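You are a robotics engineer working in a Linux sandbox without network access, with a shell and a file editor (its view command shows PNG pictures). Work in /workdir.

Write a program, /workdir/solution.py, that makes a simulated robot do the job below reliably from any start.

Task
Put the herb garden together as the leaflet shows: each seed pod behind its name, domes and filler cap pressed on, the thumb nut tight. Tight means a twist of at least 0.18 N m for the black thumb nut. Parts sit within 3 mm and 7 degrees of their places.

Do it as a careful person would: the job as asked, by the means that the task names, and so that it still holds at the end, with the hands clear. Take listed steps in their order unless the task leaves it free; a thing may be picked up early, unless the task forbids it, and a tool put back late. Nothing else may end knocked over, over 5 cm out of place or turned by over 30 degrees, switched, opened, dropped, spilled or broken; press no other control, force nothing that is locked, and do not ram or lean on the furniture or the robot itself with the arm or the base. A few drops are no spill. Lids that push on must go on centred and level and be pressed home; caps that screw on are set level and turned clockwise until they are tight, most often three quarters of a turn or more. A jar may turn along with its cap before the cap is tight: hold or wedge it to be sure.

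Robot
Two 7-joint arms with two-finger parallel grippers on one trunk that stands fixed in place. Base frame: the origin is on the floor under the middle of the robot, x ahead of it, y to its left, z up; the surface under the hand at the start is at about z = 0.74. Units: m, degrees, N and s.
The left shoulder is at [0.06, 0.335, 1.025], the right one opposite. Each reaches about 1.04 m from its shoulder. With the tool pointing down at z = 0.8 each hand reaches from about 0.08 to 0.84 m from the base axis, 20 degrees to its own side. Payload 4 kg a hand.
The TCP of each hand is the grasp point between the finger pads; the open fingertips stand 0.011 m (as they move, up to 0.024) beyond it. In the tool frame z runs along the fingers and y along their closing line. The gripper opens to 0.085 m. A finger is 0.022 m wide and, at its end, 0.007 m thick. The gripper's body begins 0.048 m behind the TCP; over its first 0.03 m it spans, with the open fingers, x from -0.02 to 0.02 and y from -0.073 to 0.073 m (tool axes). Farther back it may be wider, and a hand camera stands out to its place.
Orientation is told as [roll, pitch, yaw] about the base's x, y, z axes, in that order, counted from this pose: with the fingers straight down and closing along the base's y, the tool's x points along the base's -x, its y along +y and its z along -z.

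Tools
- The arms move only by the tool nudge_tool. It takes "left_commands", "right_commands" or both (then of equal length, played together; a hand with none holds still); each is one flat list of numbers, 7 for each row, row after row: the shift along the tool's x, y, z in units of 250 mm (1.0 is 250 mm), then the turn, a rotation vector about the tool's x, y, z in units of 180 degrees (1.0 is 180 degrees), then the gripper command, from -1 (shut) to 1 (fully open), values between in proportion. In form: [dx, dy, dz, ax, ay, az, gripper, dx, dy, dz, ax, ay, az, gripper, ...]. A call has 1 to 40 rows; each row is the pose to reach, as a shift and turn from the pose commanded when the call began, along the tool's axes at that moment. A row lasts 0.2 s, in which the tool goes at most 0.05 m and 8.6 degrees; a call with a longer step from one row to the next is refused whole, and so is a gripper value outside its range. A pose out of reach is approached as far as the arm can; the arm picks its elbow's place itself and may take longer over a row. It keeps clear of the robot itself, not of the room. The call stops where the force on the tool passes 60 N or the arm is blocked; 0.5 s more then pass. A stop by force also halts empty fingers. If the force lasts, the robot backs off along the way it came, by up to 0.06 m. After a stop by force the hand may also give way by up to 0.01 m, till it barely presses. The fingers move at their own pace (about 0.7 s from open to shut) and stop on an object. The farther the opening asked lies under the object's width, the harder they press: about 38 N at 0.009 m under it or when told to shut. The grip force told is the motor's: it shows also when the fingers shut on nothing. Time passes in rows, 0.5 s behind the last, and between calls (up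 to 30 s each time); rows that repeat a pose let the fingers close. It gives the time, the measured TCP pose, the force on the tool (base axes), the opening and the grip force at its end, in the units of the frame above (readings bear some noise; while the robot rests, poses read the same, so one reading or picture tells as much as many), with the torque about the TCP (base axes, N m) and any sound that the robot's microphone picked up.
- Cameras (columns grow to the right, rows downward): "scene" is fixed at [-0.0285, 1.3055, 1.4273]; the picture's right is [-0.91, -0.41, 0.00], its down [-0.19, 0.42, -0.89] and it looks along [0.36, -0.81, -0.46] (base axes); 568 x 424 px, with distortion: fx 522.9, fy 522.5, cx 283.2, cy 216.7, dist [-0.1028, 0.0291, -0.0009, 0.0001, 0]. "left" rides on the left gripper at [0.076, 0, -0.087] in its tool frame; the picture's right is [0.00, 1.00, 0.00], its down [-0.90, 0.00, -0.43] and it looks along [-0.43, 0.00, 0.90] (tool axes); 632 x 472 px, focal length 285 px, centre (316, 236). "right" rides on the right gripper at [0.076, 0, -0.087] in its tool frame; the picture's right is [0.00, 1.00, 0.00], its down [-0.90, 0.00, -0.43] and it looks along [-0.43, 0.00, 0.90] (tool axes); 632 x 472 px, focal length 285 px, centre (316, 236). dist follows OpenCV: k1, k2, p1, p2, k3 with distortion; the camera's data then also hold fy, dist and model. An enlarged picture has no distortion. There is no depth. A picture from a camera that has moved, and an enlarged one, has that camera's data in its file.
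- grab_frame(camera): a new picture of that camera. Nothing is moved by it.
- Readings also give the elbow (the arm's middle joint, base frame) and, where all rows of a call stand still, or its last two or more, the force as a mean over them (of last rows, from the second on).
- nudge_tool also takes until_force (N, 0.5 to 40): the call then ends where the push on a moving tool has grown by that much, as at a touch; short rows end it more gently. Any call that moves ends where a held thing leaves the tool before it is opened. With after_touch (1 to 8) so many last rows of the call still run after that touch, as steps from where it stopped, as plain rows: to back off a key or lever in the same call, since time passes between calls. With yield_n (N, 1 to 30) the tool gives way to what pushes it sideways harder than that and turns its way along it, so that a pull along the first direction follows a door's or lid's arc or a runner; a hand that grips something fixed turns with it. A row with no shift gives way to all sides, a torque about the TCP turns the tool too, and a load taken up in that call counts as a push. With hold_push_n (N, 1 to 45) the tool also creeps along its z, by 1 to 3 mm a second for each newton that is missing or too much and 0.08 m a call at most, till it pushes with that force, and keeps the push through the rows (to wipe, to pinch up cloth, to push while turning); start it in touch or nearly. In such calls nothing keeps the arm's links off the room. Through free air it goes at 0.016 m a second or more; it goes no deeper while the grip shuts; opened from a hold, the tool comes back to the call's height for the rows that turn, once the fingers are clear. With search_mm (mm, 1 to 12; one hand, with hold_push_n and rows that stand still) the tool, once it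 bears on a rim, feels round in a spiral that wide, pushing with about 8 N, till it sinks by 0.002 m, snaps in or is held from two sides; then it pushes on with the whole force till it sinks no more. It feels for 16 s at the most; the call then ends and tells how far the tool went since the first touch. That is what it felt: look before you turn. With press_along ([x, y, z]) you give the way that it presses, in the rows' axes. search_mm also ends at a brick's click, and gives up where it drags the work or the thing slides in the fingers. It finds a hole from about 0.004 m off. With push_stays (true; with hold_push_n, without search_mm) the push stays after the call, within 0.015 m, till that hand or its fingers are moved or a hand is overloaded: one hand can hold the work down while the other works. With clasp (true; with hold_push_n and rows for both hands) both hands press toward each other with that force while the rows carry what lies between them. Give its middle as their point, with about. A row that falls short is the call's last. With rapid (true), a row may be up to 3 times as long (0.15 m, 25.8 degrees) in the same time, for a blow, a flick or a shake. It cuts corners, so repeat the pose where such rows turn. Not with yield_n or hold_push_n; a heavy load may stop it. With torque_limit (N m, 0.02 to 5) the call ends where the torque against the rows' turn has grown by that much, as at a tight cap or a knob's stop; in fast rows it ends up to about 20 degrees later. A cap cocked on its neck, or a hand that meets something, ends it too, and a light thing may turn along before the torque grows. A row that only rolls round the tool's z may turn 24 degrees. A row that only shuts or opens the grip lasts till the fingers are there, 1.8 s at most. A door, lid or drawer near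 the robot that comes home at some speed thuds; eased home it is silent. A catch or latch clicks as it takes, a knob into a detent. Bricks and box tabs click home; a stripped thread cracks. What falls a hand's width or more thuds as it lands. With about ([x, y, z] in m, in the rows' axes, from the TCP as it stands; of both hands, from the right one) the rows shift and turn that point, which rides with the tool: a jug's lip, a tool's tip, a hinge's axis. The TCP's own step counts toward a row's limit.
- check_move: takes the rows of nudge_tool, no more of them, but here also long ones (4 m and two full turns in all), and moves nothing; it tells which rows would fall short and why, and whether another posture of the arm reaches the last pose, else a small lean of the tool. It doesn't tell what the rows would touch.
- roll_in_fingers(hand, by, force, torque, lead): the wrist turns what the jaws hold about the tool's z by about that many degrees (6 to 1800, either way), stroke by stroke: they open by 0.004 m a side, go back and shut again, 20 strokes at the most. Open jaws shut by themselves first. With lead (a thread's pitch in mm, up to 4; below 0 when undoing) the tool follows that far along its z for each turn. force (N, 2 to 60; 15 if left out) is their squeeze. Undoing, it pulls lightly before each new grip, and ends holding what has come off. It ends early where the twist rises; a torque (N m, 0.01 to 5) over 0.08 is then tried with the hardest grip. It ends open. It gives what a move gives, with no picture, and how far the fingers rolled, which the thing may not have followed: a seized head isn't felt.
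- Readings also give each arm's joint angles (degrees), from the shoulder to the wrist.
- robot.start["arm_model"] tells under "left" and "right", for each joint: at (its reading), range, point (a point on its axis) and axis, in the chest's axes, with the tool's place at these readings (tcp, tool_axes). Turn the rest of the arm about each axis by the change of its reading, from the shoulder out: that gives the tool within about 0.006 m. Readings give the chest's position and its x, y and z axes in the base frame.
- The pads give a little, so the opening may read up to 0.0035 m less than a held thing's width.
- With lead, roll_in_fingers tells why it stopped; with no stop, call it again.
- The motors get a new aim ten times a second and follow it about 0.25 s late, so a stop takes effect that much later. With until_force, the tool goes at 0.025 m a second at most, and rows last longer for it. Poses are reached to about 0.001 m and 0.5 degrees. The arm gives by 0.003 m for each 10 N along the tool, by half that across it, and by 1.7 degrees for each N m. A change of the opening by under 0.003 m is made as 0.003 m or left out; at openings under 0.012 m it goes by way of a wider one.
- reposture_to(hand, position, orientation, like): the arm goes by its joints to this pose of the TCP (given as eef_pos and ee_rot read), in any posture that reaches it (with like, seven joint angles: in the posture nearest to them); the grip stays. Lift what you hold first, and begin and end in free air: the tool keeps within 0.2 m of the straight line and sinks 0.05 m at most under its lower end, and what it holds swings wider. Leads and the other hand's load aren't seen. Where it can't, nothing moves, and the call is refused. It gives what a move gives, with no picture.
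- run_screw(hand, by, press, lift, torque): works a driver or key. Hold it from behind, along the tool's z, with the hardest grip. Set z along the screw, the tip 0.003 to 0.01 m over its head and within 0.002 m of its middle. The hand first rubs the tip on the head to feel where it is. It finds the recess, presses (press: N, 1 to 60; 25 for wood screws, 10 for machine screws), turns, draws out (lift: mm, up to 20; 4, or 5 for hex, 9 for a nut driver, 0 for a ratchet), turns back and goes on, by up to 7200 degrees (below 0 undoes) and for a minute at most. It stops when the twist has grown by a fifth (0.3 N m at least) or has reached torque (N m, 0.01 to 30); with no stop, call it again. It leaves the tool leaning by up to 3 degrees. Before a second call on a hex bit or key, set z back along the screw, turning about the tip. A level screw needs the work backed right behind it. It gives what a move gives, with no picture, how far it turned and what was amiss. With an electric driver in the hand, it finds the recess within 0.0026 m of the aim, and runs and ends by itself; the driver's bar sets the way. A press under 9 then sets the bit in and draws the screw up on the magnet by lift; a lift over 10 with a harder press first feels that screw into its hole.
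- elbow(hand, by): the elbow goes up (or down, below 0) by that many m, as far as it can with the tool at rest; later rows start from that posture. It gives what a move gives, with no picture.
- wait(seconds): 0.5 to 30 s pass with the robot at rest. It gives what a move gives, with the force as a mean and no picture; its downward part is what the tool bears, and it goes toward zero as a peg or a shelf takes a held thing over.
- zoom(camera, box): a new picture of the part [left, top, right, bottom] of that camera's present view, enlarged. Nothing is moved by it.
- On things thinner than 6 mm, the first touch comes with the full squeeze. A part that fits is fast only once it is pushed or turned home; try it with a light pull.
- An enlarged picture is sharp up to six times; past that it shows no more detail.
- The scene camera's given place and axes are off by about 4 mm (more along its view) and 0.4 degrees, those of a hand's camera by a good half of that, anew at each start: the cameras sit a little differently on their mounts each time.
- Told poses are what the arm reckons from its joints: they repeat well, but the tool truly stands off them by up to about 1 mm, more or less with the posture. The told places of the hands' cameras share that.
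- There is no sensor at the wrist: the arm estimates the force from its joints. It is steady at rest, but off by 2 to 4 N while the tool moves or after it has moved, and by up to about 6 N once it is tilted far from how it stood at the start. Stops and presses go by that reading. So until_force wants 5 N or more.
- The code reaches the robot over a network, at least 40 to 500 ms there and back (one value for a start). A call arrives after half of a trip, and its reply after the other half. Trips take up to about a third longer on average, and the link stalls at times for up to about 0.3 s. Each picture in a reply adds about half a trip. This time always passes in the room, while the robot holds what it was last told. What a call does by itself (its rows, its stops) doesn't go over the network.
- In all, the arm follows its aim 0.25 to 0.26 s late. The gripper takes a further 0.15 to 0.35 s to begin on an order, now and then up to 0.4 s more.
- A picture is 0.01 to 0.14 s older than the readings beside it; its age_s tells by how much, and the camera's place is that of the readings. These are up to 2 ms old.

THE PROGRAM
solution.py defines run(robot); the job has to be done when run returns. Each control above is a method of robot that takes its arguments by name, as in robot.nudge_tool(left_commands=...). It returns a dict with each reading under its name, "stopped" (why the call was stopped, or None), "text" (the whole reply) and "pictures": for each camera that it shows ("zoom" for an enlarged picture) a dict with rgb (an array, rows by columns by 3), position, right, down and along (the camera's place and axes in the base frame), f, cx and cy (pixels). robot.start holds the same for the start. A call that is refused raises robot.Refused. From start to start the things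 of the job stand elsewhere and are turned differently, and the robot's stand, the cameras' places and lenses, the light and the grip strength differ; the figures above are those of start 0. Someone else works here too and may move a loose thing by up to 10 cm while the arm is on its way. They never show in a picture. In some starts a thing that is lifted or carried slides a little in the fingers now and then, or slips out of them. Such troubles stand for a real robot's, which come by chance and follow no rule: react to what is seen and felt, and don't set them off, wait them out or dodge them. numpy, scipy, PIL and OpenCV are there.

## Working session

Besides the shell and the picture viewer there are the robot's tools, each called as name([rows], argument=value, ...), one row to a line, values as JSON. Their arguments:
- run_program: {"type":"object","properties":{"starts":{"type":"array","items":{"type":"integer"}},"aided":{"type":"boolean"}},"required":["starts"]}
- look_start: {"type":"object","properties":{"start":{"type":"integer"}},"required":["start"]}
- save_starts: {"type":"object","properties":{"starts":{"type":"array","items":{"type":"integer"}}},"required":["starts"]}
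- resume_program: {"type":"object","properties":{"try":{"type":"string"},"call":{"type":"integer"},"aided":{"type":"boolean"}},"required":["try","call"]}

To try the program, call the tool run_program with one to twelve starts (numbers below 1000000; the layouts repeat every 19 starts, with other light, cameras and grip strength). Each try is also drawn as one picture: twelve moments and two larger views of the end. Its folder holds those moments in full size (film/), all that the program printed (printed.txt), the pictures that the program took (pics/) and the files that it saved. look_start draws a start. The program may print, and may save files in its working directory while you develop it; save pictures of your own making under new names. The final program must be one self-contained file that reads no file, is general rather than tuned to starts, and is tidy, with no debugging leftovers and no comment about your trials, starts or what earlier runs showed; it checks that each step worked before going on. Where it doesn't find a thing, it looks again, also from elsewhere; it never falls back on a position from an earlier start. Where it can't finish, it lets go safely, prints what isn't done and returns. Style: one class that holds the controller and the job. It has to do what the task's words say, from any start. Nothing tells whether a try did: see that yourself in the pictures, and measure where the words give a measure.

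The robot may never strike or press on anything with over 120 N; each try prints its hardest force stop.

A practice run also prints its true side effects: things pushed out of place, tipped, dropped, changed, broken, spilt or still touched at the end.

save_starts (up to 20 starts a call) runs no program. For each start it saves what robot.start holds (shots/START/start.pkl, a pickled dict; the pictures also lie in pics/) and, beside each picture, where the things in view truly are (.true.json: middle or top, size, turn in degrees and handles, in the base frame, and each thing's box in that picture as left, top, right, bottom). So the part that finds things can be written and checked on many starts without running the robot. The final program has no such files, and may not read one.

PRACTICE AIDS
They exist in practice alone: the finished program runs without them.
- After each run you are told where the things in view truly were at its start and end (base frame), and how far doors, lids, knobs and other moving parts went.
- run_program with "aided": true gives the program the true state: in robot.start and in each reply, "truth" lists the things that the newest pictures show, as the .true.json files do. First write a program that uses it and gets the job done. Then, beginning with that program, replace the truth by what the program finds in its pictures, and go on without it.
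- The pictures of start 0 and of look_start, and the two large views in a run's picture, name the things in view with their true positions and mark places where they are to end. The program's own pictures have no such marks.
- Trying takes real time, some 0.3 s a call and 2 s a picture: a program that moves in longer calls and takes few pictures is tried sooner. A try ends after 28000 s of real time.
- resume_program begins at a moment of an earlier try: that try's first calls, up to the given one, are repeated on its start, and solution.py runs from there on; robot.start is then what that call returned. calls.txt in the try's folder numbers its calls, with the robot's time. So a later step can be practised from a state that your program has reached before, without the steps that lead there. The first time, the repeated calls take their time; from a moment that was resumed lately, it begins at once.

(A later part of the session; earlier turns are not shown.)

```bash
cd /workdir; ls; wc -l src/*.py; cat src/a_head.py
```

```text
col.py
dry.py
dry2.py
e1.py
e2.py
e3.py
e4.py
e5.py
e6.py
e7.py
e8.py
e9.py
ed.py
ev.sh
head.py
lay.py
lg.sh
meas.py
mk.sh
mont.py
moved.py
mv.py
p1.py
p2.py
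pics
runs
shots
solution.py
src
src_015
src_017
src_018
start0
t1.py
t10.py
t11.py
t12.py
t13.py
t14.py
t15.py
t16.py
t17.py
t18.py
t19.py
t2.py
t20.py
t21.py
t22.py
t23.py
t24.py
t25.py
t26.py
t27.py
t28.py
t29.py
t3.py
t30.py
t31.py
t32.py
t33.py
t4.py
t5.py
t6.py
t7.py
t8.py
t9.py
tp.py
tr.py
v
vw.py
  214 src/a_head.py
  243 src/b_see.py
  272 src/c_find.py
  224 src/d_move.py
  499 src/e_job.py
   18 src/x_data.py
   26 src/x_drop.py
   20 src/x_nut.py
    5 src/x_run.py
   59 src/z_dev.py
 1580 total
"""Puts the herb garden together with two arms, guided by the hand cameras.

Lengths are in millimetres and angles in degrees. A pose is a 4 x 4 matrix in the base frame.
A part's own frame stands on the middle of its foot; the frames of trough, deck and hood have
x along their length and y toward the post.
"""
from itertools import product
from types import SimpleNamespace as Record

import cv2
import numpy as np
from scipy.optimize import least_squares, linear_sum_assignment
from scipy.spatial import KDTree
from scipy.spatial.transform import Rotation

HANDS = ('left', 'right')
TABLE = 740.0
WORKSPACE = ((180, 1020), (-760, 760))

# Pixel classes. A pixel is SEEN and of any number of colours, or COVERED by a known thing, or neither.
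MAT, PALE, BLACK, BROWN, WOOD, CLEAR, BLUE, PURPLE, RED, ORANGE, YELLOW, GREEN, SEEN, COVERED = (
    1 << bit for bit in range(14))
HERBS = {'basil': GREEN, 'chive': PURPLE, 'dill': YELLOW, 'thyme': RED}
LABEL = GREEN | PURPLE | YELLOW | RED

# What is on the table, in the order in which it is looked for. The post stands in the holder.
LARGE = ('deck', 'trough', 'leaflet', 'hood', 'holder')
ROUND = (*HERBS, 'basket', 'dome', 'cap', 'dipstick', 'nut')
KIT = {kind: 4 if kind in ('basket', 'dome') else 1 for kind in (*LARGE, 'post', *ROUND)}

# The kit. Deck places are in the deck's frame, the others in the trough's.
DECK_FOOT, DECK_TOP = 64, 6
PLANT_HOLES = [(x, -7.9) for x in (-116, -50.4, 50.4, 116)]
LABEL_Y = -43.9
FILLER_HOLE, DIPSTICK_HOLE = (83, 34.1), (-83, 36)
SOCKET_Y, RIM = 78.5, 72
POST_FOOT, SHOULDER, STUD_TOP = 30, 150, 181
HUB_Y, HUB_TOP = 46, 20
POST_TWIST = 3  # how far the post gives before the hood slips round on it
HOLDER_FLOOR, HOLDER_TOP = 6, 36
SNAP_ON = ('dome', 'cap')
TIGHT = .25  # N m: the twist that the nut has to take, with a margin over the 0.18 N m asked
ATTEMPTS = 4

# How each kind is held: its width, the height of the fingertips on it, the point between the
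# pads, how far the jaws are driven under its width, and the turns of the jaws that suit it.
ANY_TURN = range(0, 360, 15)
GRIPS = {
    'deck': Record(width=14, tip=11, pinch=(0, 0, 24), squeeze=12, turns=(90, 270)),
    'basket': Record(width=47, tip=44, pinch=(0, 0, 53), squeeze=3.5, turns=ANY_TURN),
    'dome': Record(width=54, tip=7, pinch=(0, 0, 22), squeeze=2.5, turns=ANY_TURN),
    'cap': Record(width=28, tip=12, pinch=(0, 0, 21), squeeze=4, turns=ANY_TURN),
    'dipstick': Record(width=22, tip=53.5, pinch=(0, 0, 66), squeeze=4, turns=ANY_TURN),
    'post': Record(width=18, tip=120, pinch=(0, 0, 137), squeeze=12, turns=(0, 90, 180, 270)),
    'hood': Record(width=24, tip=2.5, pinch=(0, 4, 13), squeeze=12, turns=(270, 90)),
    'nut': Record(width=30, tip=4, pinch=(0, 0, 13), squeeze=4, turns=ANY_TURN),
    **{herb: Record(width=30, tip=42, pinch=(0, 0, 51), squeeze=3.5, turns=ANY_TURN) for herb in HERBS},
}

# The robot.
DOWN = np.diag([-1., 1, -1, 1])
SHOULDERS = {'left': np.array([60., 335, 1025]), 'right': np.array([60., -335, 1025])}
UPPER_ARM, FOREARM, WRIST_TO_TCP = 420.8, 314.3, 309.5
NEAREST, FARTHEST = 275, 724
CAMERA = np.array([[0, -.9025, -.4307, 76], [1, 0, 0, 0], [0, -.4307, .9025, -87], [0, 0, 0, 1]])
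WIDEST, RELEASE = 85, 8
LEANS = (0, 8, -8, 16, -16, 25, -25, 35, -35)
# For a part on its side, counted from its axis: to stand it up, and to lay it down elsewhere.
RAISING_LEANS, LAYING_LEANS = (45, 38, 53, 62), (90, 72, 108, 55, 122)
SURVEY_SPOTS = ((400, 130, 0), (590, 130, 20), (590, 450, 20), (420, 500, 0))
OTHER_SPOTS = ((330, 300, -10), (500, -30, 10), (660, 290, 35), (520, 620, 15))


class HerbGarden:
    """The controller (seeing, planning, moving) and the job."""

    class Setback(Exception):
        """A step did not work out; it may be tried again."""

    def __init__(self, robot):
        self.robot = robot
        self.scores = [] #DEV
        self.state = robot.start
        self.shapes = self.build_shapes()
        self.parts, self.steps = [], []
        self.working, self.snaps = 'left', 0
        self.mount = {hand: np.eye(4) for hand in HANDS}
        self.mat, self.mat_colour = None, {}
        self.opening = {hand: WIDEST for hand in HANDS}
        self.held = {hand: None for hand in HANDS}

    # ---------------------------------------------------------------- geometry

    @staticmethod
    def frame(x=0., y=0., z=0., roll=0., pitch=0., yaw=0.):
        pose = np.eye(4)
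        pose[:3, :3] = Rotation.from_euler('xyz', [roll, pitch, yaw], degrees=True).as_matrix()
        pose[:3, 3] = x, y, z
        return pose

    @staticmethod
    def apply(pose, points):
        return np.asarray(points) @ pose[:3, :3].T + pose[:3, 3]

    @staticmethod
    def shifted(pose, x=0., y=0., z=0.):
        moved = pose.copy()
        moved[:3, 3] += x, y, z
        return moved

    @staticmethod
    def heading(vector):
        return np.degrees(np.arctan2(vector[1], vector[0]))

    @staticmethod
    def resample(loop, spacing):
        """Evenly spaced points on a closed polygon, and the edge that each lies on."""
        closed = np.vstack([loop, loop[:1]])
        way = np.r_[0, np.cumsum(np.linalg.norm(np.diff(closed, axis=0), axis=1))]
        count = max(8, int(way[-1] / spacing))
        at = (np.arange(count) + .5) * way[-1] / count
        points = np.column_stack([np.interp(at, way, column) for column in closed.T])
        return points, np.searchsorted(way, at) - 1

    def solid(self, colours, levels, core=(0, 0), at=(0, 0), on=None, lean=0.):
        """A convex body: a rectangle (half sizes: core) grown by a radius at each (z, radius).

        With `on` it is a flat mark on that body of its shape. `lean` shears it along y.
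        """
        angles = np.radians(np.arange(4.5, 360, 9))
        circle = np.column_stack([np.cos(angles), np.sin(angles)])

        def ring(z, radius, inset=0.):
            half = np.maximum(np.array(core) - max(inset - radius, 0), 0)
            flat = np.sign(circle) * half + circle * max(radius - inset, .01) + at
            return np.column_stack([flat + (0, lean * z), np.full(len(flat), z)])

        heights, radii = np.array(levels, float).T
        skin = [self.resample(ring(z, np.interp(z, heights, radii)), 4)[0]
                for z in np.unique(np.r_[heights, np.arange(heights[0], heights[-1], 14)])]
        skin += [self.resample(ring(heights[-1], radii[-1], inset), 10)[0]
                 for inset in np.arange(8, min(core) + radii[-1], 8)]
        return Record(colours=colours, on=on, skin=np.vstack(skin),
                      corners=np.vstack([ring(z, radius) for z, radius in levels]))

    def skin(self, kind):
        return np.vstack([body.skin for body in self.shapes[kind]])

    def lying(self, kind):
        """The pose of a part that has rolled onto its side: its middle over the origin, its top toward x."""
        skin = self.skin(kind)
        poses = [self.frame(pitch=tilt) @ self.frame(*-skin.mean(axis=0)) for tilt in range(76, 105)]
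        return min((self.shifted(pose, z=-self.apply(pose, skin)[:, 2].min()) for pose in poses),
                   key=lambda pose: self.apply(pose, skin)[:, 2].mean())

    @staticmethod
    def upright(pose):
        return pose[2, 2] > .8

    def build_shapes(self):
        """What each kind of thing looks like: its bodies, then the marks on them."""
        solid = self.solid
        shapes = {
            'trough': [
                solid(PALE, [(0, 5), (3, 8), (RIM - 2, 8), (RIM, 6.5)], (157, 52)),
                solid(PALE, [(0, .5), (RIM, .5)], (18, 18), (0, SOCKET_Y)),
                solid(0, [(RIM, .3)], (9.2, 9.2), (0, SOCKET_Y), on=1)],
            'deck': [
                solid(PALE | LABEL, [(0, 5), (DECK_TOP, 5)], (153, 48)),
                solid(0, [(DECK_TOP, 3), (28, 3), (30, 1)], (4, 27)),
                *[solid(LABEL, [(DECK_TOP, .1)], (24.8, 6.8), (x, LABEL_Y), on=0)
                  for x, _ in PLANT_HOLES],
                *[solid(0, [(DECK_TOP, 21.2)], at=hole, on=0) for hole in PLANT_HOLES],
                solid(0, [(DECK_TOP, 10.5)], at=FILLER_HOLE, on=0),
                solid(0, [(DECK_TOP, 7.8)], at=DIPSTICK_HOLE, on=0)],
            'basket': [
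                solid(BLACK, [(41.5, 23.5), (55, 23.5), (56, 22.5)]),
                solid(BLACK, [(0, 15), (2, 16), (41.5, 21.6)])],
            'dome': [solid(CLEAR | PALE, [(0, 27.2), (27, 27.2), (36, 21.2)])],
            'cap': [
                solid(BLUE, [(10.4, 13.7), (22.8, 13.7), (24, 12.5)]),
                solid(BLUE, [(0, 9), (2, 10.3), (10.4, 10.3)])],
            'dipstick': [
                solid(ORANGE | WOOD, [(50.5, 11), (68.5, 11), (71, 8.5)]),
                solid(PALE | BLACK, [(0, 6), (2, 7.2), (50.5, 7.2)])],
            'post head': [
                solid(0, [(SHOULDER, .1)], (8.8, 8.8)),
                solid(0, [(SHOULDER, .1), (167.5, .1)], (5.9, 5.9)),
                solid(0, [(169, 3), (STUD_TOP - 1, 3), (STUD_TOP, 2.1)]),
                solid(0, [(167.5, .1)], (5.9, 5.9), on=1),
                solid(0, [(169, .1)], (4.6, 4.6), on=1),
                solid(0, [(STUD_TOP, 2.1)], on=2)],
            'hood': [
                solid(PALE, [(0, 1), (3, 4), (17, 4), (20, 1)], (136, 20), (0, -37.5)),
                solid(PALE, [(0, .5), (HUB_TOP, .5)], (15, 15), (0, HUB_Y)),
                solid(PALE, [(2, 1), (16, 1)], (11, 23), (0, 8.5)),
                solid(0, [(HUB_TOP, .2)], (6.3, 6.3), (0, HUB_Y), on=1)],
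            'nut': [solid(BLACK, [(0, 14), (1.3, 15.2), (15.2, 15.2), (18, 12.5)])],
            'holder': [
                solid(WOOD, [(0, 1), (HOLDER_TOP, 1)], (24, 59), (0, -30)),
                solid(BROWN | BLACK, [(HOLDER_TOP, 8.3)], at=(0, -63), on=0)],
            'leaflet': [solid(PALE, [(0, 1), (260, 1)], (210, 1), lean=.577)],
        }
        for herb, colour in HERBS.items():
            shapes[herb] = [solid(colour, [(46, 15), (52, 15), (54, 13.2)]),
                            solid(BROWN | BLACK, [(0, 11.5), (1.5, 12.5), (28, 15), (46, 15)])]
        shapes['post'] = [solid(0, [(0, .1), (SHOULDER, .1)], (8.8, 8.8)), *shapes['post head'][1:3]]
        shapes['fallen post'] = [Record(**{**vars(body), 'colours': PALE | BLACK}) for body in shapes['post']]
        shapes['seated deck'] = [solid(0, [(DECK_TOP, 5)], (153, 48)), *shapes['deck'][1:]]
        for kind in ROUND:
            shapes['seated ' + kind] = shapes[kind][:1]
        shapes.update({'seated post': shapes['post head'], 'seated hood': shapes['hood'], 'hub': shapes['hood'][1::2]})
        return shapes
```

```bash
cd /workdir; cat src/c_find.py
```

```text
    # ---------------------------------------------------------------- finding things

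    def look(self, hand, at=None, field=None):
        """A new view from a hand's camera, enlarged round a point if a field width is given."""
        if field is None:
            return self.make_view(hand, self.call('grab_frame', camera=hand)['pictures'][hand])
        wide = self.robot.start['pictures'][hand]
        size = np.array(wide['rgb'].shape[1::-1])
        camera = Record(pose=self.tool(hand) @ CAMERA, focal=wide['f'], centre=size / 2)
        distance = np.linalg.norm(at - camera.pose[:3, 3])
        half = size / 2 * np.clip(field * camera.focal / distance / size[1], 1 / 5, 1)
        middle = np.clip(self.project(camera, np.asarray(at)), half, size - half)
        box = [int(round(edge)) for edge in (*(middle - half), *(middle + half))]
        return self.make_view(hand, self.call('zoom', camera=hand, box=box)['pictures']['zoom'])

    def stances(self, kind, area, upset):
        """Groups of poses in which a thing may rest, each with its area. After an upset it may have fallen."""
        turns = range(0, 360, 5) if kind in LARGE else (0,)
        groups = [] if kind == 'post' else [[self.frame(yaw=turn) for turn in turns]]
        floors = [(TABLE, area)]
        if upset and kind not in LARGE:
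            groups.append([self.frame(yaw=turn) @ self.lying(kind) for turn in range(0, 360, 10)])
            if self.steps[0].part:
                top = self.apply(self.steps[0].part.pose, self.shapes['deck'][0].corners)
                floors.append((top[:, 2].max(), cv2.convexHull(np.float32(top[:, :2]))[:, 0]))
        return [([self.shifted(pose, z=level) for pose in group], area) for group in groups for level, area in floors]

    def find(self, kind, views, area, upset=False):
        """The pose of the most likely thing of a kind within a polygon, or None."""
        shape, large = self.shapes['fallen post' if kind == 'post' else kind], kind in LARGE
        best, best_score = None, .3
        for stances, area in self.stances(kind, area, upset):
            slack, reach = (((10, 10, 3, 0, 0, 5), 14) if large else
                            ((4, 4, 0, 0, 0, 0), 6) if self.upright(stances[0]) else ((8, 8, 0, 0, 0, 8), 8))
            for pose in self.proposals(shape, stances, views, area, 7 if large else 4):
                fits = [(self.fit(shape, pose, [view], slack, reach), view) for view in views]
                weights = [result.shown ** 2 for result, _ in fits]
                scores = [result.shown and self.likeness(shape, result.pose, view) for result, view in fits]
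                score = np.dot(weights, scores) / (sum(weights) + .05)
                if score > best_score:
                    result = self.fit(shape, pose, views, np.multiply(slack, (1, 1, 0, 1, 1, 1)), reach)
                    score *= result.match if upset and not large else 1
                    if score > best_score:
                        best, best_score = result.pose, score
        return best

    @staticmethod
    def around(part):
        """The area within which someone may have moved a part."""
        return part.pose[:2, 3] + 130 * np.array([(-1, -1), (1, -1), (1, 1), (-1, 1)])

    def missing(self):
        known = [part.kind for part in self.parts]
        return [kind for kind, count in KIT.items() for _ in range(count - known.count(kind))]

    def take_stock(self, views, kinds, upset):
        """Adds the things of these kinds that the views show to the known parts."""
        views = [self.without(view, self.parts, by_colour=True) for view in views]
        for kind in kinds:
            pose = self.find(kind, views, self.mat, upset)
            if pose is None and kind == 'post' and 'holder' not in self.missing():
                pose = self.shifted(self.part('holder').pose, z=HOLDER_FLOOR)
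            if pose is not None:
                self.parts.append(Record(kind=kind, pose=pose, place=None))
                views = [self.without(view, self.parts[-1:], by_colour=True) for view in views]

    def overview(self, hand, spots):
        """Views from high over these (x, y to the hand's own side, lean), for either hand."""
        views = []
        for x, y, lean in spots:
            spot = np.array([x, y * np.sign(SHOULDERS[hand][1]), TABLE + 360])
            yaw = self.heading(spot - SHOULDERS[hand]) + 180
            self.travel(hand, self.within_reach(hand, self.tool_pose(*spot, 0, lean, yaw)), WIDEST)
            views.append(self.look(hand))
        return views

    def survey(self):
        """Finds everything on the table and calibrates both cameras on the way."""
        self.parts, self.mount = [], {hand: np.eye(4) for hand in HANDS}
        views = [self.look(hand) for hand in HANDS]
        views += self.overview('right', SURVEY_SPOTS) + self.overview('left', SURVEY_SPOTS)
        self.mat = self.find_mat(views)
        self.complete(views, (*LARGE, 'post'))
        for hand in HANDS:
            views += self.calibrate(hand)
        for view in views:
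            view.pose = view.told @ self.mount[view.hand]
        for part in self.parts:
            if part.kind != 'post':
                part.pose = self.fit(self.shapes[part.kind], part.pose, views, (5, 5, 0, 0, 0, 3)).pose
        self.part('post').pose = self.shifted(self.part('holder').pose, z=HOLDER_FLOOR)
        self.complete(views, KIT)
        return views

    def complete(self, views, kinds, upset=False):
        """Looks for what is missing of these kinds, from other places too if need be."""
        for hand, spots in ((None, ()), *product(HANDS, (OTHER_SPOTS,))):
            wanted = [kind for kind in self.missing() if kind in kinds]
            if wanted:
                views += self.overview(hand, spots)
                self.take_stock(views, wanted, upset)

    def calibrate(self, hand):
        """Finds how the camera sits on the hand from views of the deck at two turns and heights."""
        deck = self.part('deck')
        probes = np.array(list(product((-100, 100), (-50, 50), (DECK_TOP,))), float)
        views, sights = [], []
        for yaw, height in ((180, 380), (180, 190), (0, 190)):
            pose = self.tool_pose(*deck.pose[:2, 3], TABLE + height, yaw=yaw)
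            self.travel(hand, self.within_reach(hand, pose @ self.frame(-76 + height / 8, 0, 87)), WIDEST)
            views.append(self.look(hand))
            result = self.fit(self.shapes['deck'], deck.pose, views[-1:], (9, 9, 4, .5, .5, 3), 10)
            if result.match < .7:
                raise self.Setback('the deck was not seen well enough to calibrate on')
            sights.append(self.apply(np.linalg.inv(views[-1].pose) @ result.pose, probes))

        def misfit(x):
            truth = self.apply(deck.pose @ self.frame(x[6], x[7], yaw=x[8]), probes)
            errors = [self.apply(view.told @ self.frame(*x[:6]), sight) - truth
                      for view, sight in zip(views, sights)]
            return np.r_[np.ravel(np.array(errors) * (1, 1, .5)) / .6, x[:3] / 2.5, x[3:6] / .25]

        solution = least_squares(misfit, np.zeros(9))
        self.log('calib', np.abs(solution.fun).max().round(1)) #DEV
        if abs(solution.fun).max() > 4.5:
            raise self.Setback('the views of the deck do not agree')
        self.mount[hand] = self.frame(*solution.x[:6])
        return views

    def part(self, kind):
        for part in self.parts:
            if part.kind == kind:
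                return part
        raise self.Setback(f'no {kind} was found')

    def forget(self, part):
        self.parts = [other for other in self.parts if other is not part]
        if part.place:
            part.place.part = None

    def load(self, hand):
        """What a hand holds, where it is now: a list of one part or none."""
        hold = self.held[hand]
        return [Record(kind=hold.part.kind, pose=self.tool(hand) @ hold.pose)] if hold else []

    def settle(self):
        """Lets the seated parts follow what they sit on."""
        for place in self.steps:
            if place.part:
                place.part.pose = place.base.pose @ place.pose

    def locate(self, part, view):
        """Measures a loose part in a close view; False if it is not where it was thought to be."""
        shape = self.shapes['fallen post' if part.kind == 'post' else part.kind]
        view = self.without(view, [other for other in self.parts if other is not part and other.kind != 'post'], True)
        turn = 4 if part.kind in LARGE else 0 if self.upright(part.pose) else 8
        result = self.fit(shape, part.pose, [view], (8, 8, 0, 0, 0, turn), 7)
        found = result.match > .6 and result.shown > .2 and self.likeness(shape, result.pose, view) > .3
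        self.scores = np.round([result.match, result.shown, self.likeness(shape, result.pose, view)], 2).tolist() #DEV
        if found:
            part.pose = result.pose
        return found

    def locate_top(self, hand, part):
        """Measures the head of the post or the hub of the hood in an enlarged view; False if it isn't there."""
        shape, slack, step, pivot = {
            'post': ('post head', (2, 2, 0, 0, 0, 1.5), 2, (0, 0, SHOULDER + HUB_TOP / 2)),
            'hood': ('hub', (3, 3, 1, 2, 2, 2), 4, (0, HUB_Y, HUB_TOP))}[part.kind]
        view = self.without(self.look(hand, self.apply(part.pose, pivot), 70), self.load(hand))
        result = self.fit_around(self.shapes[shape], part.pose, view, slack, 8, step, pivot)
        self.scores = round(float(result.sharp), 2), int(result.count) #DEV
        if result.sharp < .45 or result.count < 30:
            return False
        part.pose = result.pose
        if part.place:
            part.place.pose = np.linalg.inv(part.place.base.pose) @ part.pose
            self.settle()
        return True

    def relocate(self, part, view):
        """Looks near by for a loose part that has gone from its place."""
        self.forget(part)
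        view = self.without(view, self.parts, by_colour=True)
        pose = self.find(part.kind, [view], self.around(part), upset=not self.upright(part.pose))
        if pose is None:
            raise self.Setback(f'the {part.kind} is no longer where it was')
        part.pose = pose
        self.parts.append(part)

    def locate_trough(self, view, by_deck):
        """Measures the trough, by its own outline or that of the deck in it; False if it has been moved away."""
        trough = self.part('trough')
        view = self.without(view, [part for part in self.parts if part.place and part.kind != 'deck'] + self.load(view.hand))
        shape, offset = self.shapes['seated deck' if by_deck else 'trough'], self.frame(z=DECK_FOOT * by_deck)
        for spread, step in ((0, 6), (21, 7)):
            result = self.fit_around(shape, trough.pose @ offset, view, (6, 6, 0, 0, 0, 2), spread, step)
            if result.match > .8:
                break
        self.scores = round(float(result.match), 2), int(result.count), spread #DEV
        if result.match < .58 or result.count < 20:
            return False
        trough.pose = result.pose @ np.linalg.inv(offset)
        self.settle()
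        return True

    def relocate_trough(self, views):
        """Finds the trough in views from above, wherever it stands now."""
        trough, shape = self.part('trough'), self.shapes['trough']
        result = self.fit(shape, trough.pose, views, (6, 6, 0, 0, 0, 2))
        self.scores = round(float(result.match), 2) #DEV
        if result.match < .7:
            loose = [part for part in self.parts if part is not trough and not part.place and part.kind != 'deck']
            pose = self.find('trough', [self.without(view, loose, True) for view in views], self.around(trough))
            if pose is not None:
                result = max(result, self.fit(shape, pose, views, (6, 6, 0, 0, 0, 2)), key=lambda result: result.match)
        trough.pose = result.pose
        self.settle()

    def locate_held(self, hand, view):
        """Measures how the part sits in the fingers now: it may have slid down, and a long one may have swung."""
        hold = self.held[hand]
        kind, pose = hold.part.kind, view.tool @ hold.pose
        about = self.shifted(view.tool, *self.apply(pose, GRIPS[kind].pinch) - view.tool[:3, 3])
        best, best_score = pose, .35
        for swing, slide in product((0,) if kind in ROUND else sorted(range(-24, 25, 3), key=abs), (0, 4, 8, 12)):
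            guess = self.shifted(about @ self.frame(pitch=swing) @ np.linalg.inv(about) @ pose, z=-slide)
            slack = .7, .5, 1.5 if slide else .3, .2, 1.2 if swing else .3, .3
            handicap = .1 * (slide > 0) + .25 * (swing != 0) + (slide + abs(swing)) / 400
            if best_score < 1 - handicap:
                result = self.fit(self.shapes[kind], guess, [view], slack, 3, about)
                score = result.match - handicap - np.linalg.norm(result.pose[:2, 3] - guess[:2, 3]) ** 2 / 60
                if score > best_score:
                    best, best_score = result.pose, score
        self.scores = best_score #DEV
        hold.pose, hold.part.pose = np.linalg.inv(view.tool) @ best, best

    def is_seated(self, part, view):
        """Whether a view shows a part in its place. Putting it in may have shifted the trough."""
        if part.kind == 'deck':
            result = self.fit_around(self.shapes['seated deck'], part.pose, view, (6, 6, 0, 0, 0, 3), 21, 7)
            pose = result.pose @ np.linalg.inv(part.place.pose)
            trough = self.fit(self.shapes['trough'], pose, [view], (4, 4, 0, 0, 0, 1))
            self.scores = np.round([result.match, trough.match, np.linalg.norm((trough.pose - pose)[:3, 3])], 2) #DEV
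            if min(result.match - .7, trough.match - .5) < 0 or np.linalg.norm((trough.pose - pose)[:3, 3]) > 4:
                return False
            self.part('trough').pose = pose
            self.settle()
            return True
        self.locate_trough(view, by_deck=part.place.on == 'deck')
        shape = self.shapes['seated ' + part.kind]
        slack, reach, pivot = (((2, 2, 1.5, 3, 1, 3), 7, (0, HUB_Y, HUB_TOP)) if part.kind == 'hood' else
                               ((1, 1, 3, 0, 0, 3 * (part.kind == 'post')), 5, (0, 0, 0)))
        result = self.fit(shape, part.pose, [view], slack, reach, part.pose @ self.frame(*pivot))
        off = np.linalg.norm(self.apply(result.pose, pivot) - self.apply(part.pose, pivot))
        self.scores = np.round([result.match, off, self.likeness(shape, result.pose, view)], 2) #DEV
        return (result.match > .65 and off < max(5.5, part.place.entry / 4)
                and self.likeness(shape, result.pose, view) >= 0)

    def locate_hood(self, hood, view):
        """The pose of the hood on its post, and how far it is turned against the trough."""
        view = self.without(view, [self.part('nut')])
        hub = hood.pose @ self.frame(0, HUB_Y, HUB_TOP)
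        guesses = [hub @ self.frame(yaw=yaw) @ np.linalg.inv(hub) @ hood.pose for yaw in (0, -2, -4, 2)]
        seen = max((self.fit(self.shapes['hood'], guess, [view], (3, 3, 1, 1, 1, 3), 6, hub) for guess in guesses),
                   key=lambda result: result.match)
        view = self.without(view, [Record(kind='hood', pose=seen.pose)])
        under = self.fit(self.shapes['trough'], self.part('trough').pose, [view], (6, 6, 0, 0, 0, 2))
        self.scores = np.round([seen.match, under.match], 2) #DEV
        if min(seen.match, under.match) < .45:
            raise self.Setback('the hood was not seen well')
        return seen.pose, self.heading((np.linalg.inv(under.pose) @ seen.pose)[:3, 0])
```

```bash
cd /workdir; cat src/d_move.py
```

```text
    # ---------------------------------------------------------------- the arms

    def call(self, control, **arguments):
        try:
            reply = getattr(self.robot, control)(**arguments)
        except self.robot.Refused as refusal:
            raise self.Setback(f'{control} was refused: {refusal}') from refusal
        self.state = {**self.state, **reply}
        self.snaps += 'heard: snap' in reply['text']
        return reply

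    def tool_pose(self, *coordinates, **angles):
        """A pose of the tool; with no roll and pitch its fingers point straight down."""
        return self.frame(*coordinates, **angles) @ DOWN

    def tool(self, hand):
        return self.tool_pose(*1000 * np.array(self.state[hand + '_eef_pos']), *self.state[hand + '_ee_rot'])

    def gap(self, hand):
        return 1000 * self.state[hand + '_finger_gap']

    @staticmethod
    def fingertip(gap):
        """How far the fingertips stand beyond the TCP at this opening."""
        return np.sqrt(57.15 ** 2 - (gap / 2 - 4.9) ** 2) - 32.3

    def hand_boxes(self, gap):
        """Boxes (low and high corner, tool frame) round fingers and palm, then camera and wrist."""
        half, tip = gap / 2, self.fingertip(gap)
        finger = np.array([
            [(-11, half, tip - 38), (11, half + 7.5, tip)],
            [(-11, half, tip - 45), (11, half + 14, tip - 7)],
            [(-19.5, half, tip - 62), (19.5, half + 20, tip - 40)],
            [(-14, half, tip - 62), (14, half + 32, tip - 45)],
            [(-19.5, half / 2 + 4, -92), (19.5, 58 + gap / 6, tip - 62)]])
        rest = [[(-20, -42, -100), (20, 42, -48)], [(65, -14, -115), (97, 14, -78)],
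                [(-55, -20, -120), (70, 20, -80)], [(-44, -44, -330), (44, 44, -98)],
                [(35, -46, -162), (80, 46, -138)]]
        return np.vstack([finger, np.sort(finger * (1, -1, 1), axis=1), rest])

    @staticmethod
    def wrist(hand, pose):
        return pose[:3, 3] - WRIST_TO_TCP * pose[:3, 2] - SHOULDERS[hand]

    def swing(self, hand, pose):
        """The hand's turn about the vertical, from 0 to 360 between the stops of its last joint."""
        return (self.heading(-pose[:3, 0]) - self.heading(self.wrist(hand, pose))) % 360

    def strain(self, hand, pose):
        """How awkward a pose is for an arm: 0 when easy, infinite when out of reach."""
        wrist = self.wrist(hand, pose)
        span = np.linalg.norm(wrist)
        if not NEAREST < span < FARTHEST:
            return np.inf
        rise = np.arcsin(wrist[2] / span) - np.arccos(
            (span ** 2 + FOREARM ** 2 - UPPER_ARM ** 2) / (2 * span * FOREARM))
        outward = wrist[:2] / np.linalg.norm(wrist[:2])
        forearm = np.r_[np.cos(rise) * outward, np.sin(rise)] @ pose[:3, :3]
        bend = np.degrees(np.arccos(forearm[2]))
        from_stop = min(180 - abs(self.heading(forearm)), 180 - abs(self.swing(hand, pose) - 180))
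        if not 15 < bend < 108 or from_stop < 15 or (pose[:2, :2] @ forearm[:2]) @ outward < 0:
            return np.inf
        return max(0, span - 690) / 20 + max(0, 50 - from_stop) / 15 + max(0, 30 - bend) / 10

    def within_reach(self, hand, pose):
        """The pose, drawn toward the shoulder or pushed away from it as far as the arm needs."""
        wrist = self.wrist(hand, pose)
        flat = np.linalg.norm(wrist[:2])
        near, far = np.sqrt(np.maximum(np.array([NEAREST, FARTHEST]) ** 2 - wrist[2] ** 2, 0))
        return self.shifted(pose, *wrist[:2] * (np.clip(flat, near, far) / flat - 1))

    def line(self, hand, start, goal, step=40.):
        """Poses from start to goal, a row apart, turning the way that the last joint allows."""
        ends = np.array([np.r_[pose[:3, 3], Rotation.from_matrix((pose @ DOWN)[:3, :3]).as_euler('xyz', degrees=True)]
                         for pose in (start, goal)])
        turn = (ends[1, 5] - ends[0, 5] + 180) % 360 - 180
        if abs(turn) > 5 or np.linalg.norm(ends[1, :2] - ends[0, :2]) > 100:
            joint = self.state[hand + '_joint angles'][6] * np.sign(-SHOULDERS[hand][1]) + 180
            swing = joint + (self.swing(hand, start) - joint + 180) % 360 - 180
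            turn = (self.swing(hand, goal) + self.heading(self.wrist(hand, goal))
                    - swing - self.heading(self.wrist(hand, start)))
        way = np.r_[ends[1, :5] - ends[0, :5], turn]
        count = int(max(np.linalg.norm(way[:3]) / step, np.linalg.norm(way[3:]) / 7.5)) + 1
        return [self.tool_pose(*ends[0] + way * (row + 1) / count) for row in range(count)]

    def nudge(self, hand, rows, **options):
        """Runs rows of (shift, rotation vector, opening); tells why the call stopped, if it did."""
        numbers = [float(number) for shift, turn, opening in rows
                   for number in (*np.divide(shift, 250), *np.divide(turn, 180), 2 * opening / WIDEST - 1)]
        stop = self.call('nudge_tool', **{hand + '_commands': numbers}, **options)['stopped']
        self.opening[hand] = rows[-1][2]
        hold = self.held[hand]
        if hold and (self.gap(hand) < hold.gap - 1.8 or 'held thing left' in (stop or '')):
            self.held[hand] = None
            self.forget(hold.part)
            raise self.Setback(f'the {hold.part.kind} slipped out of the fingers')
        return stop

    def follow(self, hand, poses, opening=None, **options):
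        """Takes the tool through these poses, in as few calls as their rows allow."""
        opening = self.opening[hand] if opening is None else opening
        origin, poses = self.tool(hand), list(poses)
        while poses:
            rows, last, back = [], np.zeros(6), np.linalg.inv(origin)
            while poses and len(rows) < 38 and np.linalg.norm(last[3:]) < 150:
                origin = poses.pop(0)
                step = back @ origin
                row = np.r_[step[:3, 3], Rotation.from_matrix(step[:3, :3]).as_rotvec(degrees=True)]
                count = int(max(np.linalg.norm(row[:3] - last[:3]) / 49, np.linalg.norm(row[3:] - last[3:]) / 8.5)) + 1
                rows += [(between[:3], between[3:], opening) for between in np.linspace(last, row, count + 1)[1:]]
                last = row
            stop = self.nudge(hand, rows, **options)
            if stop and not options and 'held thing left' not in stop:
                raise self.Setback(f'the {hand} hand was stopped: {stop}')
            if stop:
                return stop
        return None

    def move(self, hand, goal, step=30.):
        """Goes straight to a pose. After a push the arm's aim lies deep, so that may take a second go."""
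        for _ in range(3):
            path = [self.within_reach(hand, pose) for pose in self.line(hand, self.tool(hand), goal, step)]
            self.follow(hand, path)
            if np.linalg.norm((path[-1] - self.tool(hand))[:3, 3]) < 4:
                return
        raise self.Setback(f'the {hand} arm fell short of its goal')

    def rise(self, hand, height):
        """Goes straight up, by this much at least, till the hand and its load are clear."""
        self.move(hand, self.above(hand, self.shifted(self.tool(hand), z=height), self.gap(hand)))

    def grip(self, hand, opening):
        self.nudge(hand, [((0, 0, 0), (0, 0, 0), max(opening, 0))])

    def lower(self, hand, goal, force=6):
        """Goes over the goal and down to it, till a touch; tells how far above it the tool ends."""
        above = self.shifted(goal, z=self.tool(hand)[2, 3] - goal[2, 3])
        path = self.line(hand, self.tool(hand), above, 4) + self.line(hand, above, goal, 5)
        self.follow(hand, path, until_force=force)
        return self.tool(hand)[2, 3] - goal[2, 3]

    def push(self, hand, force, rows=8, **options):
        """Presses straight down with this force."""
        down = [float(value) for value in -self.tool(hand)[2, :3]]
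        self.nudge(hand, [((0, 0, 0), (0, 0, 0), self.opening[hand])] * rows,
                   hold_push_n=force, press_along=down, **options)

    # ---------------------------------------------------------------- keeping clear

    def obstacles(self, *left_out):
        """Points on the surfaces of all known things but these and what the hands hold."""
        left_out = [*left_out, *(hold.part for hold in self.held.values() if hold)]
        return np.vstack([np.zeros((1, 3))] + [
            self.apply(part.pose, body.skin) for part in self.parts for body in self.shapes[part.kind]
            if body.on is None and not any(part is other for other in left_out)])

    @staticmethod
    def bottom(pose, boxes):
        return pose[2, 3] + np.minimum(*(boxes * pose[2, :3]).transpose(1, 0, 2)).sum(axis=1).min()

    def room(self, cloud, pose, boxes, below=30.):
        """The least distance from boxes at a pose to the points, but for those well below them."""
        near = cloud[(cloud[:, 2] > self.bottom(pose, boxes) - below)
                     & (abs(cloud[:, :2] - pose[:2, 3]).max(axis=1) < 260)]
        local = np.float32((near - pose[:3, 3]) @ pose[:3, :3])[:, None]
        outside = np.maximum(np.maximum(np.float32(boxes[:, 0]) - local, local - np.float32(boxes[:, 1])), 0)
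        return np.sqrt((outside ** 2).sum(axis=2).min(initial=900))

    def is_free(self, hand, pose, cloud, gap):
        """Whether hand and load pass here, well clear of what is known and over all small things."""
        bodies = [(pose, self.hand_boxes(gap))]
        hold = self.held[hand]
        if hold:
            bodies.append((pose @ hold.pose, np.array([[body.corners.min(axis=0), body.corners.max(axis=0)]
                                                       for body in self.shapes[hold.part.kind]])))
        return all(self.bottom(*body) > TABLE + 85 and self.room(cloud, *body) > 16 for body in bodies)

    def above(self, hand, pose, gap):
        """The lowest free pose over this one."""
        cloud = self.obstacles()
        for height in range(0, 400, 8):
            raised = self.within_reach(hand, self.shifted(pose, z=height))
            if self.is_free(hand, raised, cloud, gap):
                return raised
        raise self.Setback('there is no room over the work')

    def travel(self, hand, goal, opening=None):
        """Goes up as far as needed, across and down to the goal, with the other hand out of the way."""
        other = HANDS[hand == 'left']
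        if self.working == other:
            self.park(other)
        self.working = hand
        start, cloud = self.tool(hand), self.obstacles()
        gap = max(self.gap(hand), opening or 0)
        for height in np.arange(min(start[2, 3], goal[2, 3]), TABLE + 480, 15):
            first, second = (self.shifted(pose, z=max(0, height - pose[2, 3])) for pose in (start, goal))
            across = [self.within_reach(hand, pose) for pose in (first, *self.line(hand, first, second))]
            if all(self.is_free(hand, pose, cloud, gap) for pose in across):
                break
        else:
            raise self.Setback('there is no free way')
        if first[2, 3] > start[2, 3]:
            up = [self.within_reach(hand, pose) for pose in self.line(hand, start, first, 30)]
            if opening is not None and opening > self.opening[hand]:
                self.follow(hand, up)
                across = across[1:]
            else:
                across = up + across
        else:
            across = across[1:]
        if second[2, 3] > goal[2, 3]:
            across += [self.within_reach(hand, pose) for pose in (second, *self.line(hand, second, goal, 25))]
        self.follow(hand, across, opening)
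        error = np.linalg.inv(across[-1]) @ self.tool(hand)
        if np.linalg.norm(error[:3, 3]) > 12 or np.trace(error[:3, :3]) < 2.99:
            raise self.Setback(f'the {hand} arm fell short of its goal')

    def park(self, hand):
        side = np.sign(SHOULDERS[hand][1])
        spot = np.array([400, 520 * side, TABLE + 330])
        swing = np.clip(self.swing(hand, self.tool(hand)), 90, 270)
        self.travel(hand, self.tool_pose(*spot, yaw=self.heading(spot - SHOULDERS[hand]) + swing))
        self.working = None
```

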